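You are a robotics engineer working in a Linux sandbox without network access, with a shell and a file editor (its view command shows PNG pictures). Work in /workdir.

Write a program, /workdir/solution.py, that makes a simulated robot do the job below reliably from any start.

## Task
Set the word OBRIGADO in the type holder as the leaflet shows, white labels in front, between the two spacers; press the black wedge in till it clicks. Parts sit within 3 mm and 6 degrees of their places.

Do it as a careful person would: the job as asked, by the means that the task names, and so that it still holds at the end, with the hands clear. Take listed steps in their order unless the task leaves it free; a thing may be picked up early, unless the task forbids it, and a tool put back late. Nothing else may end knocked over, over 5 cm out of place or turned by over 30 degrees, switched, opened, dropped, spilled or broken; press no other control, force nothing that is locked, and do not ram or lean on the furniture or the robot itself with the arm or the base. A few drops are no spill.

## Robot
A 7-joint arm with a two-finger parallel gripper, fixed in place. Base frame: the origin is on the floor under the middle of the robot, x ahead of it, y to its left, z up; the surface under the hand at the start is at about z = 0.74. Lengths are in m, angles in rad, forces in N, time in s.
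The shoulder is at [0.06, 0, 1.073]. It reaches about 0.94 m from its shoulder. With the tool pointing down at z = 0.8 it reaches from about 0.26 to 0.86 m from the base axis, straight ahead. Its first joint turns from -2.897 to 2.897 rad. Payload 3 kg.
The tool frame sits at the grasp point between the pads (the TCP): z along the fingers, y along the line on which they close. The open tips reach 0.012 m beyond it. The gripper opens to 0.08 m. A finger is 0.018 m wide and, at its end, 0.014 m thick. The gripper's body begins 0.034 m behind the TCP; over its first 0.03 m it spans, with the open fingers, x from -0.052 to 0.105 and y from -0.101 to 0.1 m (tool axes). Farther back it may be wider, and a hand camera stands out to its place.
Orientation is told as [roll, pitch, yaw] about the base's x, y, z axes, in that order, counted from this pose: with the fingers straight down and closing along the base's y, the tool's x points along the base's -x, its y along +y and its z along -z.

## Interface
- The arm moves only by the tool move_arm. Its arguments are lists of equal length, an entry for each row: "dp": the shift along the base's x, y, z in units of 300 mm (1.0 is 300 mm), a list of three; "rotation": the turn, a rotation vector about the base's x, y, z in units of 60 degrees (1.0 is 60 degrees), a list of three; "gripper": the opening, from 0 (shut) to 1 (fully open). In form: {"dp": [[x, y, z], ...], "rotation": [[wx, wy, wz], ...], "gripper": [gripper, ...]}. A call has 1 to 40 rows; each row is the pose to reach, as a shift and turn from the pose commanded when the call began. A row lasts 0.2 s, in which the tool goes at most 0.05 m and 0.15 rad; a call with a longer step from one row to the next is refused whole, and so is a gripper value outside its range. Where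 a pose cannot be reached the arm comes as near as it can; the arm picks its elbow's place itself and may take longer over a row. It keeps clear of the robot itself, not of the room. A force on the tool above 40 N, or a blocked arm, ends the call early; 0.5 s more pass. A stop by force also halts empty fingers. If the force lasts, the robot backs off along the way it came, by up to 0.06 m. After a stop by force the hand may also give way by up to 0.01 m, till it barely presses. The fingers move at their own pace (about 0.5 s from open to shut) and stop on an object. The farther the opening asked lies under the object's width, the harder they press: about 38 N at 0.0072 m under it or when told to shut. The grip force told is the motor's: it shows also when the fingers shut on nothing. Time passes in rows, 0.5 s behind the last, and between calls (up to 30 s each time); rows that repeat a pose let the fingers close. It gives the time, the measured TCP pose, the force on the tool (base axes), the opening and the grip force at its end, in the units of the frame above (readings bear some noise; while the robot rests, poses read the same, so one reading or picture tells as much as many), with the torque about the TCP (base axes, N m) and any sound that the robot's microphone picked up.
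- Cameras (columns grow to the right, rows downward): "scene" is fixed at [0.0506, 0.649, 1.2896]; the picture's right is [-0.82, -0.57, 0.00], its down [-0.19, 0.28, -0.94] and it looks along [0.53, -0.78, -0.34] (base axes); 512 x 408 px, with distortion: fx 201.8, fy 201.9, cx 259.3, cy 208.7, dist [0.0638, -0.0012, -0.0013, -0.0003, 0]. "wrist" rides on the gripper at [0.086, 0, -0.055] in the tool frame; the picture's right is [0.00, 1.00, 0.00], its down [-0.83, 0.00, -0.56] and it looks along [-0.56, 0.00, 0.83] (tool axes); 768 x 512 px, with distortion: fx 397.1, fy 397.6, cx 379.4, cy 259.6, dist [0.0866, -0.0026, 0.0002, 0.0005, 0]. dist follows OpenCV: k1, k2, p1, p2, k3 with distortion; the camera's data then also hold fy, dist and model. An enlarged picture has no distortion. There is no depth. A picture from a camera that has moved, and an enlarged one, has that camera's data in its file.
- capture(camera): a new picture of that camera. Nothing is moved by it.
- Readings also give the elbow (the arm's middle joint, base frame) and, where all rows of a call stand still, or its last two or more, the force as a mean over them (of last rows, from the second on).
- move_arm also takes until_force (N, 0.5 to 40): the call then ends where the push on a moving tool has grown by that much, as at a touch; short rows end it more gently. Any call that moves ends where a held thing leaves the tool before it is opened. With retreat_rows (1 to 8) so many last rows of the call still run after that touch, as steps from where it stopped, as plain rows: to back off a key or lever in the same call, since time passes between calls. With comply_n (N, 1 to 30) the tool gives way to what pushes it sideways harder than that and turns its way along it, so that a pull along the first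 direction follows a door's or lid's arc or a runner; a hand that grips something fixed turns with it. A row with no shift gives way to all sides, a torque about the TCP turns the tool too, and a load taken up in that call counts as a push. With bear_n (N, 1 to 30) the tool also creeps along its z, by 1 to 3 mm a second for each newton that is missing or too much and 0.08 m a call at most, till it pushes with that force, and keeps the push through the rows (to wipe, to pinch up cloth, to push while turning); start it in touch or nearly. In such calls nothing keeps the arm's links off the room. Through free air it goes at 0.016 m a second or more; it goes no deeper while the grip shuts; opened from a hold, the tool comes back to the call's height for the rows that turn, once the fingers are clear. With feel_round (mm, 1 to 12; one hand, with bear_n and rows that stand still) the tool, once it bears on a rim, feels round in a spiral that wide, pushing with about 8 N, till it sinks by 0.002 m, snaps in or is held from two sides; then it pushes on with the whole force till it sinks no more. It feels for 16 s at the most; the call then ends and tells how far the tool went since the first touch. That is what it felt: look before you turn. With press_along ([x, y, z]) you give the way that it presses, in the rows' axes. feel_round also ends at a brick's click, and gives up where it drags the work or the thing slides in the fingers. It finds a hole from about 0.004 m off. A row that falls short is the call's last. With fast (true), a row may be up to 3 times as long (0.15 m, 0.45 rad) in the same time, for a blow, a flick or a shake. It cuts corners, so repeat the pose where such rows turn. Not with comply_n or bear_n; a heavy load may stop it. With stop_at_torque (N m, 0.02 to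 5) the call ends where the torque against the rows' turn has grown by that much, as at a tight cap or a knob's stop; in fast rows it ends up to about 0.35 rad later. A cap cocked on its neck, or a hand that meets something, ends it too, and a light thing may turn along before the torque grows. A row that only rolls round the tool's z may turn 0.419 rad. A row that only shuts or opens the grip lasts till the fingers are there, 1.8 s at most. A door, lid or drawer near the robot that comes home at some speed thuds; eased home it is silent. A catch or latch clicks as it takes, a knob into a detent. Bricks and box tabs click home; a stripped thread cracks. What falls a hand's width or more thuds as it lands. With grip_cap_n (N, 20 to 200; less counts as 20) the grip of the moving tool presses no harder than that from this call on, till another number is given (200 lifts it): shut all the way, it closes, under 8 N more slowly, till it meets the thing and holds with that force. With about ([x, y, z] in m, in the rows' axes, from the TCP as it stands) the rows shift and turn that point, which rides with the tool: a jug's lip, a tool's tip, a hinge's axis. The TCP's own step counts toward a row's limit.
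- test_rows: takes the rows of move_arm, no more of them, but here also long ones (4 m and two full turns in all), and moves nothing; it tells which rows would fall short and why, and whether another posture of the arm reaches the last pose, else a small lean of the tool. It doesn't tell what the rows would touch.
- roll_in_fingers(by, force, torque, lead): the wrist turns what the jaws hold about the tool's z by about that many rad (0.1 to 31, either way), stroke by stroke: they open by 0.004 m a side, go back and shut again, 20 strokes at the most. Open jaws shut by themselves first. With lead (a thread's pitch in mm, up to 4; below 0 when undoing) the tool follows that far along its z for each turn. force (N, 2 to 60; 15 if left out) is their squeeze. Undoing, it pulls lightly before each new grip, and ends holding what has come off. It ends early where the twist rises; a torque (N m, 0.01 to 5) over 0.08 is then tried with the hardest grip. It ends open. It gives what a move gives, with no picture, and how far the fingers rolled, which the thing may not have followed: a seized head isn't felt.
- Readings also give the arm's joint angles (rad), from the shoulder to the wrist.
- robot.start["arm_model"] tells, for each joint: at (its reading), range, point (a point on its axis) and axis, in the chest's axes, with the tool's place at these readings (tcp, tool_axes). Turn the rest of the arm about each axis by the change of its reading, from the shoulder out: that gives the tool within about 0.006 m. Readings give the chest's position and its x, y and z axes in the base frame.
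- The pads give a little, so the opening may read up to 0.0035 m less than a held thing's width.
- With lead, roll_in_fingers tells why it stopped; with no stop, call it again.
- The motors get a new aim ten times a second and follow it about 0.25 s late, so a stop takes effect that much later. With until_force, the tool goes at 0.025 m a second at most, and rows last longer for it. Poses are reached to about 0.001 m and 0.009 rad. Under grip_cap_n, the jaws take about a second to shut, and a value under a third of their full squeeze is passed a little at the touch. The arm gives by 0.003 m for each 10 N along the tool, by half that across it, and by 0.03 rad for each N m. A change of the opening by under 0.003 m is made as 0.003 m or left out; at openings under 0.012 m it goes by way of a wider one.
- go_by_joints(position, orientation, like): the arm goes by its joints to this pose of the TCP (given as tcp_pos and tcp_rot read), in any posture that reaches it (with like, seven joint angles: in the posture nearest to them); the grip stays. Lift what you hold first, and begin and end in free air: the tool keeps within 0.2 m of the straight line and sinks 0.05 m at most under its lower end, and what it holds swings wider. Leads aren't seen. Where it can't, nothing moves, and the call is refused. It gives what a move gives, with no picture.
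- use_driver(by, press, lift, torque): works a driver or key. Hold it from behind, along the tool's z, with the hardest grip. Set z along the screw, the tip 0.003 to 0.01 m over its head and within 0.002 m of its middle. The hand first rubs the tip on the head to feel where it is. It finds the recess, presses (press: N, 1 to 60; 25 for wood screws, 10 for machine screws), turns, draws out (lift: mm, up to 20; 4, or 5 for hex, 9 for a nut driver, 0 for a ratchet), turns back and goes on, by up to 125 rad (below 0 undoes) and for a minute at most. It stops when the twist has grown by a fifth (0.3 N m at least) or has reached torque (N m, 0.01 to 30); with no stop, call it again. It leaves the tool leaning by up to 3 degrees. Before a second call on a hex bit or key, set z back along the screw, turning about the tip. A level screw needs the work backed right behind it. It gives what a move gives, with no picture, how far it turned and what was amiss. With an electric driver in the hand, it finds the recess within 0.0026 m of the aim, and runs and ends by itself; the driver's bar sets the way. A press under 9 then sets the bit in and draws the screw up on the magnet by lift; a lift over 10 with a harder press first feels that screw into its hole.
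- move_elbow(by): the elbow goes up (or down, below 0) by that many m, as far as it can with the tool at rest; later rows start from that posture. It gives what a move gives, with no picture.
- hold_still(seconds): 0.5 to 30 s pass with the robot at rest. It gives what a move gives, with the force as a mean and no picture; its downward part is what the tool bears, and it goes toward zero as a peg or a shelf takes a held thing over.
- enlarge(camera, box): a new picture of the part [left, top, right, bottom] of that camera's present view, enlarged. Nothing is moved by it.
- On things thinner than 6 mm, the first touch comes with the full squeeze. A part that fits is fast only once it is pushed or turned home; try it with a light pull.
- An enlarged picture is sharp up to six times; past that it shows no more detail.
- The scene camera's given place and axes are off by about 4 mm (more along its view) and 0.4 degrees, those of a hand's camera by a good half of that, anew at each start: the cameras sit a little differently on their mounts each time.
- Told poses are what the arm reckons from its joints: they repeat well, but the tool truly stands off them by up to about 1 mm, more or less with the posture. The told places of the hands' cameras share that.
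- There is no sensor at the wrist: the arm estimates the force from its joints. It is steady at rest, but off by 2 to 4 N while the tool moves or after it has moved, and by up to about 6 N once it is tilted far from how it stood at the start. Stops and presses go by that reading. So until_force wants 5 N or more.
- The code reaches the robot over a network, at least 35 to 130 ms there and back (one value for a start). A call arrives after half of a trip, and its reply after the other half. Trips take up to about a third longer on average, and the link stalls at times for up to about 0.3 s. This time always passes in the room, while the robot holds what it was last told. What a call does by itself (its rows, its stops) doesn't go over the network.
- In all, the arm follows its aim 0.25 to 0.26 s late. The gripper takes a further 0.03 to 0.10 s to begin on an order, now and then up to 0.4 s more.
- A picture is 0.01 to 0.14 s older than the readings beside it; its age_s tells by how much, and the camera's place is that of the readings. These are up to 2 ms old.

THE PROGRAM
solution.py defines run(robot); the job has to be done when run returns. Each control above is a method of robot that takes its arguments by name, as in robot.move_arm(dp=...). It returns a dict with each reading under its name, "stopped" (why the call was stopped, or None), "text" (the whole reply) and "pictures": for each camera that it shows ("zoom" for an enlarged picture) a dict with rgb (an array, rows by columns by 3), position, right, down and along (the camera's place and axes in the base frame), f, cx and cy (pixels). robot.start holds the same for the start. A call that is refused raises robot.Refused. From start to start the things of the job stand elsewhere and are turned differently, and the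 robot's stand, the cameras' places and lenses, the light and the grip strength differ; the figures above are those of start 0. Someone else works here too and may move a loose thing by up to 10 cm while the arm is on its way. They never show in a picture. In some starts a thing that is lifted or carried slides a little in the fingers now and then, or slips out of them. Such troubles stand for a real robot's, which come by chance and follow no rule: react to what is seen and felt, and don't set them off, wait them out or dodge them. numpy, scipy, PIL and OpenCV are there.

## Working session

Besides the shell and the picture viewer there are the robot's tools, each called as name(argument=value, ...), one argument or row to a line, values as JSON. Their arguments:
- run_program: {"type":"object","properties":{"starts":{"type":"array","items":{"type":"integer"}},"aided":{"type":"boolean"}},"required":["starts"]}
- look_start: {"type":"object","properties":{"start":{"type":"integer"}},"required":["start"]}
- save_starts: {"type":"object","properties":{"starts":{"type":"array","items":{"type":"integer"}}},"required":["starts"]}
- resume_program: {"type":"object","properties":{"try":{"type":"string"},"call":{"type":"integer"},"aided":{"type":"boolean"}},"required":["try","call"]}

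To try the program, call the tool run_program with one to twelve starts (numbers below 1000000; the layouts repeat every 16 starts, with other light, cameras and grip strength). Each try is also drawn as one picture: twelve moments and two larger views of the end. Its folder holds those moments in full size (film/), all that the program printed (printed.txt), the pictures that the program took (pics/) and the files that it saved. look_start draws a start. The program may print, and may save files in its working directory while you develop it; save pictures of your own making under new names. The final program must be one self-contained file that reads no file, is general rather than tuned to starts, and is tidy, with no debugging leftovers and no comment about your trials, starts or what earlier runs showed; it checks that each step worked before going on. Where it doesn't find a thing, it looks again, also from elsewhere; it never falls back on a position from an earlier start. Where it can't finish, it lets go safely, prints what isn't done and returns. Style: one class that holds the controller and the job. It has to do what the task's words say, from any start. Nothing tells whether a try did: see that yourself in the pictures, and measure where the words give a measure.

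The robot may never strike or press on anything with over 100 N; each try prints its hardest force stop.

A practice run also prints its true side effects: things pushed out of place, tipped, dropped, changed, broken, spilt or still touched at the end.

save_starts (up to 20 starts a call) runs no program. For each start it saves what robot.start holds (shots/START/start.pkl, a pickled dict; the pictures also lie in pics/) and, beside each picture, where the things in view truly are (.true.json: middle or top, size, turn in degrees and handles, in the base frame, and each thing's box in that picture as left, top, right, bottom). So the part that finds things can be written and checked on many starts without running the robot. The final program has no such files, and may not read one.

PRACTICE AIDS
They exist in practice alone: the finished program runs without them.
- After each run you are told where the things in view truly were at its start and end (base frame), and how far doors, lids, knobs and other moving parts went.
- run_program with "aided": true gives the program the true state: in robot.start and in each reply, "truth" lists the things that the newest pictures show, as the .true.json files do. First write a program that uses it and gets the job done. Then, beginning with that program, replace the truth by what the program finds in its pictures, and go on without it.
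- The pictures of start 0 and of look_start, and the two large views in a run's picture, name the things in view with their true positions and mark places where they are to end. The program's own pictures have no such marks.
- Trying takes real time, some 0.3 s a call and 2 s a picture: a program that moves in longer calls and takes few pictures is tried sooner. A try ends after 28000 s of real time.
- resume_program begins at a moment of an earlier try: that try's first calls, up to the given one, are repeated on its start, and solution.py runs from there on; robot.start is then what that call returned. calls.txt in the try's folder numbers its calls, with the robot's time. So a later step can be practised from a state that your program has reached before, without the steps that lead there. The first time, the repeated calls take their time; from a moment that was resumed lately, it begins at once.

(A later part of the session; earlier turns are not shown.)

```bash
cd /workdir && cat dev/core.py && cat dev/h_collect.py && ls runs dev
```

```text
"""Sets the word OBRIGADO in the type holder and locks it with the wedge."""
from itertools import product
from types import SimpleNamespace as Record

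import cv2
import numpy as np
from scipy.optimize import least_squares
from scipy.spatial.transform import Rotation

X, Y, Z = np.eye(3)
FINGERS_DOWN = np.diag([-1.0, 1.0, -1.0])
TABLE_GUESS = 0.74

# The hand, in tool axes.
CAMERA_AT = np.array([0.086, 0.0, -0.055])
CAMERA_ALONG = np.array([-0.563, 0.0, 0.826])
TIP = 0.012
PAD_HALF = 0.009
YAW_RANGE = np.radians([-105.0, 195.0])     # counted from the way that the arm reaches out

# The holder: origin in the middle of the rim, x toward the red arrow, y toward the handle.
RIM_HEIGHT = 0.032
RIM = (0.190, 0.0337)
SLOT = (0.1748, 0.0215)
SLOT_DEPTH = 0.0075
ARROW_X = 0.0925


class GiveUp(Exception):
    """The job cannot go on."""


# ---------------------------------------------------------------- geometry

def unit(v):
    return v / np.linalg.norm(v, axis=-1, keepdims=True)


def wrap(angle):
    return (angle + np.pi) % (2 * np.pi) - np.pi


def turn(rotvec):
    return Rotation.from_rotvec(rotvec).as_matrix()


def heading(v):
    return np.arctan2(v[1], v[0])


def tool_axes(angles):
    return Rotation.from_euler("xyz", angles).as_matrix() @ FINGERS_DOWN


def tool_angles(axes):
    return Rotation.from_matrix(axes @ FINGERS_DOWN).as_euler("xyz")


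def box(centre, axes, size):
    return Record(centre=np.array(centre, float), axes=np.array(axes, float), size=np.array(size, float))


def corners(b):
    return b.centre + (np.array(list(product((-0.5, 0.5), repeat=3))) * b.size) @ b.axes.T


def hand_boxes(position, axes, opening):
    """Boxes round the pads, fingers, body, camera and wrist for a tool pose."""
    half = opening / 2
    spans = [((-0.009, 0.009), (half, half + 0.014), (-0.008, TIP)),
             ((-0.009, 0.009), (-half - 0.014, -half), (-0.008, TIP)),
             ((-0.011, 0.011), (half + 0.005, half + 0.027), (-0.036, -0.008)),
             ((-0.011, 0.011), (-half - 0.027, -half - 0.005), (-0.036, -0.008)),
             ((-0.021, 0.021), (-0.101, 0.101), (-0.060, -0.034)),
             ((-0.032, 0.032), (-0.104, 0.104), (-0.130, -0.060)),
             ((-0.053, -0.028), (-0.030, 0.030), (-0.092, -0.051)),
             ((0.070, 0.107), (-0.020, 0.020), (-0.080, -0.043)),
             ((-0.046, 0.046), (-0.100, 0.100), (-0.170, -0.110))]
    return [box(position + axes @ np.mean(s, axis=1), axes, np.ptp(s, axis=1)) for s in spans]


def rim_edges(centre, yaw):
    """Both ends of the eight edges of the holder's rim; the pose may be an array of poses."""
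    signs = np.array([(-1, -1), (1, -1), (1, 1), (-1, 1)]) / 2
    flat = np.vstack([np.stack([signs, np.roll(signs, -1, axis=0)], 1) * size for size in (RIM, SLOT)])
    cos, sin = np.cos(yaw), np.sin(yaw)
    plane = np.stack([np.stack([cos, sin, 0 * cos], -1), np.stack([-sin, cos, 0 * cos], -1)], -2)
    return np.asarray(centre)[..., None, None, :] + flat @ plane[..., None, :, :]


# ---------------------------------------------------------------- pictures

def make_view(picture, hand=()):
    """A picture freed of distortion, with its camera and a mask that leaves the hand out."""
    lens = np.array([[picture["f"], 0, picture["cx"]], [0, picture.get("fy", picture["f"]), picture["cy"]], [0, 0, 1]])
    rgb = np.asarray(picture["rgb"], np.float32) / 255
    valid = np.ones(rgb.shape[:2], np.uint8)
    if picture.get("dist") is not None:
        maps = cv2.initUndistortRectifyMap(lens, np.array(picture["dist"], float), None, lens, valid.shape[::-1], cv2.CV_32F)
        rgb = cv2.remap(rgb, *maps, cv2.INTER_LINEAR, borderMode=cv2.BORDER_REPLICATE)
        valid = cv2.remap(valid, *maps, cv2.INTER_NEAREST)
    axes = Rotation.from_matrix(np.array([picture["right"], picture["down"], picture["along"]], float).T).as_matrix()
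    position = np.array(picture["position"], float)
    view = Record(rgb=rgb, tone=np.sqrt(rgb), valid=valid, f=lens.diagonal()[:2], c=lens[:2, 2],
                  told=(position, axes), position=position, axes=axes)
    for b in hand:
        outline = project(view, corners(box(b.centre, b.axes, b.size + 0.009)))
        cv2.fillConvexPoly(valid, cv2.convexHull(outline.astype(np.int32)), 0)
    return view


def mount_view(view, mount):
    """Corrects a view's camera by the shift and turn of the camera on its mount."""
    position, axes = view.told
    view.position, view.axes = position + axes @ mount[:3], axes @ turn(mount[3:])
    return view


def project(view, points):
    q = (points - view.position) @ view.axes
    return q[..., :2] / np.maximum(q[..., 2:], 1e-3) * view.f + view.c


def on_level(view, pixels, height):
    """Where the rays through these pixels meet a level plane."""
    flat = (np.asarray(pixels, float) - view.c) / view.f
    rays = np.concatenate([flat, np.ones_like(flat[..., :1])], -1) @ view.axes.T
    return view.position + rays * (height - view.position[2]) / np.minimum(rays[..., 2:], -1e-3)


def sample(image, pixels):
    """Interpolated values at an array of pixels; zero outside the image."""
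    flat = np.ascontiguousarray(pixels, np.float32).reshape(-1, pixels.shape[-2], 2)
    return cv2.remap(image, flat, None, cv2.INTER_LINEAR).reshape(pixels.shape[:-1] + image.shape[2:])


def along_edges(edges, count):
    share = np.linspace(0.5 / count, 1 - 0.5 / count, count)[:, None]
    return edges[..., :1, :] * (1 - share) + edges[..., 1:, :] * share


def edge_normals(view, edges):
    ends = project(view, edges)
    way = ends[..., 1, :] - ends[..., 0, :]
    return unit(way[..., ::-1] * (-1, 1) + 1e-9)


def snap_to_edges(view, edges, count, reach):
    """Looks across each edge, at count places, for the sharpest change of colour within reach (m)."""
    points = along_edges(edges, count)
    pixels, normals = project(view, points), edge_normals(view, edges)[:, None]
    metres = ((points - view.position) @ view.axes[:, 2]) / view.f[0]
    span = max(2.5, reach / np.median(np.abs(metres)))
    across = np.arange(-span, span + 0.01, 0.5)
    stride = (pixels[:, 1] - pixels[:, 0])[:, None, None, None] * np.linspace(-0.4, 0.4, 5)[:, None]
    grid = pixels[:, :, None, None] + across[:, None, None] * normals[:, :, None, None] + stride
    profile = sample(view.tone, grid).mean(3)
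    slope = np.linalg.norm(profile[:, :, 2:] - profile[:, :, :-2], axis=-1)
    across = across[1:-1]
    best = np.clip(np.argmax(slope * (1 - 0.4 * (across / span) ** 2), -1), 1, len(across) - 2)
    before, peak, after = (np.take_along_axis(slope, best[..., None] + k, -1)[..., 0] for k in (-1, 0, 1))
    found = (peak >= np.maximum(before, after)) & (peak > 0.01 + 2 * np.median(slope))
    found &= sample(view.valid, grid).min((2, 3)) > 0
    offset = across[best] + 0.25 * (before - after) / np.minimum(before - 2 * peak + after, -1e-6)
    return Record(view=view, count=count, found=found, metres=metres, normals=normals,
                  pixels=pixels + offset[..., None] * normals)


def edge_misses(snap, edges):
    """How far (m) the edges of a model pass by the places that were found for them."""
    pixels = project(snap.view, along_edges(edges, snap.count))
    return (((pixels - snap.pixels) * snap.normals).sum(-1) * snap.metres)[snap.found]


def mat_pixels(view):
    red, green, blue = cv2.blur(view.rgb, (3, 3)).transpose(2, 0, 1)
    return (red > 1.3 * green) & (blue > 0.98 * green) & (red > 0.1) & (view.valid > 0)


def find_holder(view, height):
    """The holder's middle and yaw, from a red arrow with the rim round it; None if there is none."""
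    red, green, blue = view.rgb.transpose(2, 0, 1)
    redness = red - np.maximum(green, blue) - np.abs(green - blue)
    mask = (redness > 0.14) & (redness > 0.3 * red) & (redness > cv2.blur(redness, (21, 21)) + 0.08)
    _, _, stats, middles = cv2.connectedComponentsWithStats((mask & (view.valid > 0)).astype(np.uint8))
    yaws, backs, sides = (g.ravel() for g in np.meshgrid(np.radians(np.arange(0, 360, 1.0)), ARROW_X + np.array([-0.0015, 0, 0.0015]), [-0.001, 0.001]))
    tone = cv2.GaussianBlur(view.tone, (0, 0), 0.8)
    best = (0.45, None)
    for k in 1 + np.argsort(-stats[1:, cv2.CC_STAT_AREA])[:25]:
        arrow = on_level(view, middles[k], height)
        if not 0.3 < np.hypot(*arrow[:2]) < 1.0:
            continue
        cos, sin = np.cos(yaws), np.sin(yaws)
        centres = arrow - np.stack([backs * cos - sides * sin, backs * sin + sides * cos, 0 * cos], -1)
        edges = rim_edges(centres, yaws)[:, :4]
        pixels, normals = project(view, along_edges(edges, 12)), edge_normals(view, edges)[:, :, None]
        inner, outer = (sample(tone, (pixels + k * normals).reshape(len(yaws), -1, 2)) for k in (-2.0, 2.0))
        step = np.linalg.norm(inner - outer, axis=-1)
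        rim = sample(tone, project(view, along_edges((edges + rim_edges(centres, yaws)[:, 4:]) / 2, 12)).reshape(len(yaws), -1, 2))
        grey = np.ptp(rim, axis=-1) < 0.16 * rim.max(-1)
        scores = (grey * np.minimum(step / 0.15, 1)).mean(-1)
        i = np.argmax(scores)
        if scores[i] > best[0]:
            best = (scores[i], (centres[i], yaws[i]))
    return best[1]


class TypeSetter:
    """The controller and the job."""

    def __init__(self, robot):
        self.robot = robot
        self.reading = robot.start
        self.opening = min(0.08, robot.start["grip_width"])
        self.aim, self.aim_angles = self.measured()
        self.mount = np.zeros(6)
        self.table = TABLE_GUESS
        self.holder = None

    # ------------------------------------------------------------ moving

    def measured(self):
        position = np.array(self.reading["tcp_pos"], float)
        return position, self.unwound(position, self.reading["tcp_rot"])

    @staticmethod
    def unwound(position, angles):
        """The same orientation, its yaw counted the way that the wrist gets there."""
        middle = heading(position) + YAW_RANGE.mean()
        return np.array([angles[0], angles[1], middle + wrap(angles[2] - middle)])

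    def rows(self, poses):
        start = tool_axes(self.aim_angles).T
        turns = [Rotation.from_matrix(tool_axes(pose[3:]) @ start).as_rotvec() for pose in poses]
        return dict(dp=[((pose[:3] - self.aim) / 0.3).tolist() for pose in poses],
                    rotation=[(t / np.radians(60)).tolist() for t in turns],
                    gripper=[self.opening / 0.08] * len(poses))

    def follow(self, waypoints, speed=0.2, rest=0, **options):
        """Goes through (position, angles) waypoints, easing in and out; tells whether it arrived."""
        path = np.array([np.r_[self.aim, self.aim_angles]] + [np.r_[p, a] for p, a in waypoints])
        legs = np.diff(path, axis=0)
        lengths = np.maximum(np.linalg.norm(legs[:, :3], axis=1) / (0.2 * speed), np.abs(legs[:, 3:]).sum(1) / 0.135)
        poses = [path[k] + leg * step / count
                 for k, (leg, count) in enumerate(zip(legs, np.ceil(lengths + 1e-6).astype(int)))
                 for step in range(1, count + 1)]
        if speed > 0.03:
            poses.insert(0, (2 * path[0] + poses[0]) / 3)
            poses.insert(-1, (poses[-2] + 2 * poses[-1]) / 3)
        poses += [poses[-1]] * rest
        for chunk in np.array_split(np.array(poses), -(-len(poses) // 20)):
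            self.reading = self.robot.move_arm(**self.rows(chunk), **options)
            position, angles = self.measured()
            if self.reading["stopped"] or "out of reach" in self.reading["text"]:
                self.aim, self.aim_angles = position, angles
                return False
            self.aim, self.aim_angles = chunk[-1, :3], chunk[-1, 3:]
        if np.linalg.norm(self.reading["ft_force"]) < 3:
            self.aim = self.aim + 0.3 * (position - self.aim)
            self.aim_angles = self.aim_angles + 0.3 * wrap(angles - self.aim_angles)
        return True

    def move(self, position, angles=None, **options):
        return self.follow([(position, self.aim_angles if angles is None else angles)], **options)

    # ------------------------------------------------------------ looking

    def look(self, target=None, span=None):
        """A picture from the hand; with a target, an enlarged one that spans so much (m) round it."""
        position, angles = self.measured()
        axes = tool_axes(angles)
        fingers = hand_boxes(position, axes, self.reading["grip_width"])[:4]
        if target is None:
            picture = self.robot.capture(camera="wrist")["pictures"]["wrist"]
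        else:
            camera = self.robot.start["pictures"]["wrist"]
            size = np.array(camera["rgb"].shape[1::-1])
            ray = axes.T @ (target - position) - CAMERA_AT
            depth = ray @ CAMERA_ALONG
            flat = np.array([ray[1], ray @ np.cross(CAMERA_ALONG, Y)]) / depth
            pixel = flat * (1 + camera["dist"][0] * flat @ flat) * camera["f"] + (camera["cx"], camera["cy"])
            extent = size * np.clip(span / depth * camera["f"] / size[1], 1 / 6, 0.9)
            corner = np.clip(pixel - extent / 2, 0, size - extent)
            frame = [int(v) for v in np.r_[corner, corner + extent]]
            picture = self.robot.enlarge(camera="wrist", box=frame)["pictures"]["zoom"]
        return mount_view(make_view(picture, fingers), self.mount)

    def viewpoint(self, target, distance, yaw, pitch=0.0):
        """The tool pose from which the camera looks at a target."""
        axes = tool_axes([0, pitch, yaw])
        position = target - axes @ (CAMERA_AT + distance * CAMERA_ALONG)
        return position, self.unwound(position, [0, pitch, yaw])

    def on_bench(self, x, y, height=0.0):
        """A point given along and across the holder and above the table."""
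        return self.holder.centre + self.holder.axes @ (x, y, height - RIM_HEIGHT)

    def search_holder(self):
        """Looks where the mat shows in the first pictures, then all round."""
        spots = []
        for picture in self.robot.start["pictures"].values():
            view = make_view(picture)
            points = on_level(view, np.argwhere(mat_pixels(view))[:, ::-1], self.table)
            spots += [p for p in points[::5] if 0.4 < np.hypot(*p[:2]) < 0.95]
        first = heading(np.median(spots, axis=0)) if len(spots) > 20 else heading(self.aim)
        self.opening = 0.08
        self.move(np.r_[self.aim[:2], max(self.aim[2], self.table + 0.29)])
        for offset, radius in product((0, 0.6, -0.6, 1.2, -1.2, 1.9, -1.9), (0.48, 0.40)):
            bearing = np.clip(first + offset, -2.5, 2.5)
            swing = np.linspace(heading(self.aim), bearing, 2 + int(abs(bearing - heading(self.aim)) / 0.4))[1:]
            self.follow([([radius * np.cos(b), radius * np.sin(b), self.table + 0.29], [0, 0, b]) for b in swing])
            found = find_holder(self.look(), self.table + RIM_HEIGHT)
            if found is not None and self.measure_holder(*found):
                return
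        raise GiveUp("the type holder was not found")

    def measure_holder(self, centre, yaw):
        """Fits the holder's pose and the camera's mounting to the rim, seen from several sides."""
        state = np.r_[self.mount, centre, yaw]
        views = []
        for side, pitch, distance in ((0, 0, 0.27), (0, 0.45, 0.22), (-1.1, 0, 0.22), (0, -0.15, 0.2), (1.57, 0, 0.2), (2.4, 0.1, 0.22)):
            self.move(*self.viewpoint(state[6:9], distance, state[9] + np.pi / 2 + side, pitch), rest=1)
            views.append(self.look())
            for reach in (0.005, 0.003, 0.0015, 0.001):
                snaps = [snap_to_edges(mount_view(v, state[:6]), rim_edges(state[6:9], state[9]), 16, reach) for v in views]

                def misses(s):
                    for snap in snaps:
                        mount_view(snap.view, s[:6])
                    return np.concatenate([edge_misses(snap, rim_edges(s[6:9], s[9])) for snap in snaps])

                def cost(s):
                    return np.r_[misses(s) / (0.3 * reach), np.repeat(s[:6] / np.repeat([0.012, 0.016], 3), 4)]

                state = least_squares(cost, state, loss="cauchy", x_scale=1e-3).x
        if (np.abs(misses(state)) < 0.0005).sum() < 0.45 * 8 * 16 * len(views):
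            return False
        self.mount = state[:6]
        self.holder = Record(centre=state[6:9], axes=turn(state[9] * Z), yaw=state[9], snaps=snaps, misses=misses(state))
        self.table = state[8] - RIM_HEIGHT
        return True


import pickle
class Tap:
    def __init__(s, robot): s.r=robot; s.start=robot.start; s.pics=[]; s.last=robot.start; s.Refused=robot.Refused; s.tag=''
    def __getattr__(s, n):
        f=getattr(s.r,n)
        def g(**k):
            r=f(**k)
            if n in('capture','enlarge'): s.pics.append(dict(tag=s.tag,pic=list(r['pictures'].values())[0],truth=r.get('truth'),pos=s.last['tcp_pos'],rot=s.last['tcp_rot'],w=s.last['grip_width']))
            elif 'tcp_pos' in r:
                s.last=r
                if r['stopped'] or 'out of reach' in r['text']: print('  !',r['stopped'],r['tcp_pos'],r['tcp_rot'],r['text'][-200:] if not r['stopped'] else '')
            return r
        return g
def run(robot):
    np.set_printoptions(suppress=True,precision=4,linewidth=160)
    tap=Tap(robot); t=TypeSetter(tap); tap.tag='holder'
    t.search_holder()
    m=t.holder.misses
    print('mount',t.mount,'holder',t.holder.centre,np.degrees(t.holder.yaw).round(2),'n',len(m),(abs(m)<0.0005).sum(),np.median(abs(m)).round(5),'pics',len(tap.pics))
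    y0=t.holder.yaw+np.pi/2; tap.tag='survey'
    for x,y in ((-0.2,-0.1),(0,-0.1),(0.2,-0.1),(0.2,0.12),(0,0.12),(-0.2,0.12)):
        t.move(*t.viewpoint(t.on_bench(x,y+0.03),0.31,y0,0.3),rest=1); t.look()
    T={}
    for p in tap.pics:
        for q in p['truth']: T[(q['name'],tuple(np.round(q['centre'],2)))]=q
    L=list(T.values())
    rng=np.random.default_rng(int(abs(robot.start['tcp_pos'][0])*1e4))
    pick=[q for q in L if q['name'] in('type spacer','type wedge')]+list(rng.permutation([q for q in L if q['name'].startswith('letter')])[:3])
    for q in pick:
        tap.tag=q
        c=np.array(q['centre'])
        for side in (0,1.3):
            t.move(*t.viewpoint(c,0.2,y0+side),rest=1); t.look(c,0.07)
    pickle.dump(dict(pics=tap.pics,mount=t.mount,centre=t.holder.centre,yaw=t.holder.yaw,things=L),open('data.pkl','wb'))
dev:
base.py
core.py
fit_holder.py
h0.pkl
h_collect.py
log.sh
vis.py

runs:
002_start0
003_start0
005_start0
006_start0
007_start0
008_start16
009_start16
010_start16
011_start32
012_start32
```

run_program(
  starts=[0,1],
  aided=true,
)

```text
start 0: the program ran to its end; ended at 77 s after 52 calls; force stops 0; side effects: none; picture: runs/013_start0/film.png
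truly, at the start (base frame, m): type spacer middle [0.536, 0.317, 0.749], turned -74.0 degrees; letter o type middle [0.763, -0.021, 0.76], turned -76.0 degrees; letter b type middle [0.745, 0.342, 0.76], turned -92.0 degrees; letter r type middle [0.709, -0.035, 0.76], turned -76.0 degrees; letter i type middle [0.687, 0.296, 0.76], turned -92.0 degrees; letter g type middle [0.689, 0.345, 0.76], turned -92.0 degrees; letter a type middle [0.747, 0.391, 0.76], turned -92.0 degrees; letter d type middle [0.743, 0.293, 0.76], turned -92.0 degrees; letter o type middle [0.774, -0.069, 0.76], turned -76.0 degrees; type spacer middle [0.625, 0.341, 0.749], turned 91.0 degrees; type wedge middle [0.729, 0.15, 0.748], turned 51.0 degrees; letter p type middle [0.697, 0.013, 0.76], turned -76.0 degrees
truly, at the end (base frame, m): type spacer middle [0.536, 0.317, 0.749], turned -74.0 degrees; letter o type middle [0.763, -0.021, 0.76], turned -76.0 degrees; letter b type middle [0.745, 0.342, 0.76], turned -92.0 degrees; letter r type middle [0.709, -0.035, 0.76], turned -76.0 degrees; letter i type middle [0.687, 0.296, 0.76], turned -92.0 degrees; letter g type middle [0.689, 0.345, 0.76], turned -92.0 degrees; letter a type middle [0.747, 0.391, 0.76], turned -92.0 degrees; letter d type middle [0.743, 0.293, 0.76], turned -92.0 degrees; letter o type middle [0.774, -0.069, 0.76], turned -76.0 degrees; type spacer middle [0.625, 0.341, 0.749], turned 91.0 degrees; type wedge middle [0.729, 0.15, 0.748], turned 51.0 degrees; letter u type middle [0.72, -0.082, 0.76], turned -76.0 degrees; dark type rack middle [0.736, -0.028, 0.745], turned -76.0 degrees; letter l type middle [0.751, 0.026, 0.76], turned -76.0 degrees; letter p type middle [0.697, 0.013, 0.76], turned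 -76.0 degrees; type leaflet middle [0.93, 0.106, 0.873], turned -91.0 degrees
mount [ 0.0028 -0.0006  0.0033 -0.0015 -0.0001  0.0025] holder [0.5936 0.1497 0.7721] 269.76 n 565 543 0.00015 pics 7
  ! None [0.7178, 0.3419, 0.9579] [-0.004, 0.3, -0.005] d; short by 0.008 m and 0.0 rad)
joints allow a turn about the tool's z of: [1.571, -4.189]
chest position: [-0.0001, 0.0, 1.073]
chest axes: [[1.0, 0.0001, 0.0], [-0.0001, 1.0, 0.0], [0.0, 0.0, 1.0]]

start 1: the program ran to its end; ended at 81 s after 52 calls; force stops 0; side effects: none; picture: runs/013_start1/film.png
truly, at the start (base frame, m): type spacer middle [0.48, 0.227, 0.749], turned -60.0 degrees; letter o type middle [0.742, -0.067, 0.76], turned -82.0 degrees; letter b type middle [0.74, 0.211, 0.76], turned -79.0 degrees; letter r type middle [0.686, -0.075, 0.76], turned -82.0 degrees; letter i type middle [0.694, 0.152, 0.76], turned -79.0 degrees; letter g type middle [0.685, 0.201, 0.76], turned -79.0 degrees; letter a type middle [0.731, 0.259, 0.76], turned -79.0 degrees; letter d type middle [0.749, 0.163, 0.76], turned -79.0 degrees; letter o type middle [0.749, -0.116, 0.76], turned -82.0 degrees; type spacer middle [0.546, 0.238, 0.749], turned -103.0 degrees; type wedge middle [0.516, 0.067, 0.748], turned 160.0 degrees
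truly, at the end (base frame, m): type spacer middle [0.48, 0.227, 0.749], turned -60.0 degrees; letter o type middle [0.742, -0.067, 0.76], turned -82.0 degrees; letter b type middle [0.74, 0.211, 0.76], turned -79.0 degrees; letter r type middle [0.686, -0.075, 0.76], turned -82.0 degrees; letter i type middle [0.694, 0.152, 0.76], turned -79.0 degrees; letter g type middle [0.685, 0.201, 0.76], turned -79.0 degrees; letter a type middle [0.731, 0.259, 0.76], turned -79.0 degrees; letter d type middle [0.749, 0.163, 0.76], turned -79.0 degrees; letter o type middle [0.749, -0.116, 0.76], turned -82.0 degrees; type spacer middle [0.546, 0.238, 0.749], turned -103.0 degrees; type wedge middle [0.516, 0.067, 0.748], turned 160.0 degrees; letter l type middle [0.735, -0.019, 0.76], turned -82.0 degrees; letter p type middle [0.679, -0.027, 0.76], turned -82.0 degrees; dark type rack middle [0.714, -0.071, 0.745], turned -82.0 degrees; letter u type middle [0.693, -0.124, 0.76], turned -82.0 degrees; light type rack middle [0.713, 0.206, 0.745], turned -79.0 degrees
mount [ 0.0011  0.0015  0.     -0.0021  0.0003  0.0122] holder [0.5921 0.0996 0.7713] 269.53 n 460 415 0.00018 pics 7
```

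View /workdir/start0/pics/000_wrist.png

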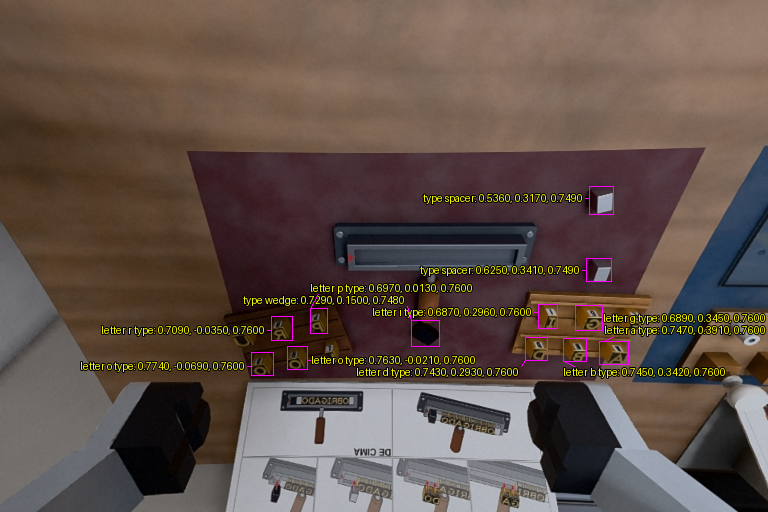

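```bash
cd /workdir && python - <<'E'
import re
s=open('dev/core.py').read()
s=s.replace("if not 0.3 < np.hypot(*arrow[:2]) < 1.0:","if not 0.3 < np.hypot(*arrow[:2]) < 0.9:")
s=s.replace("""        if scores[i] > best[0]:
""","""        if scores[i] > 0.3: print('score', scores[i].round(2), centres[i].round(3))
        if scores[i] > best[0]:
""")
open('dev/core.py','w').write(s)
E
cat dev/core.py dev/h_collect.py > solution.py
```

```text
(no output)
```

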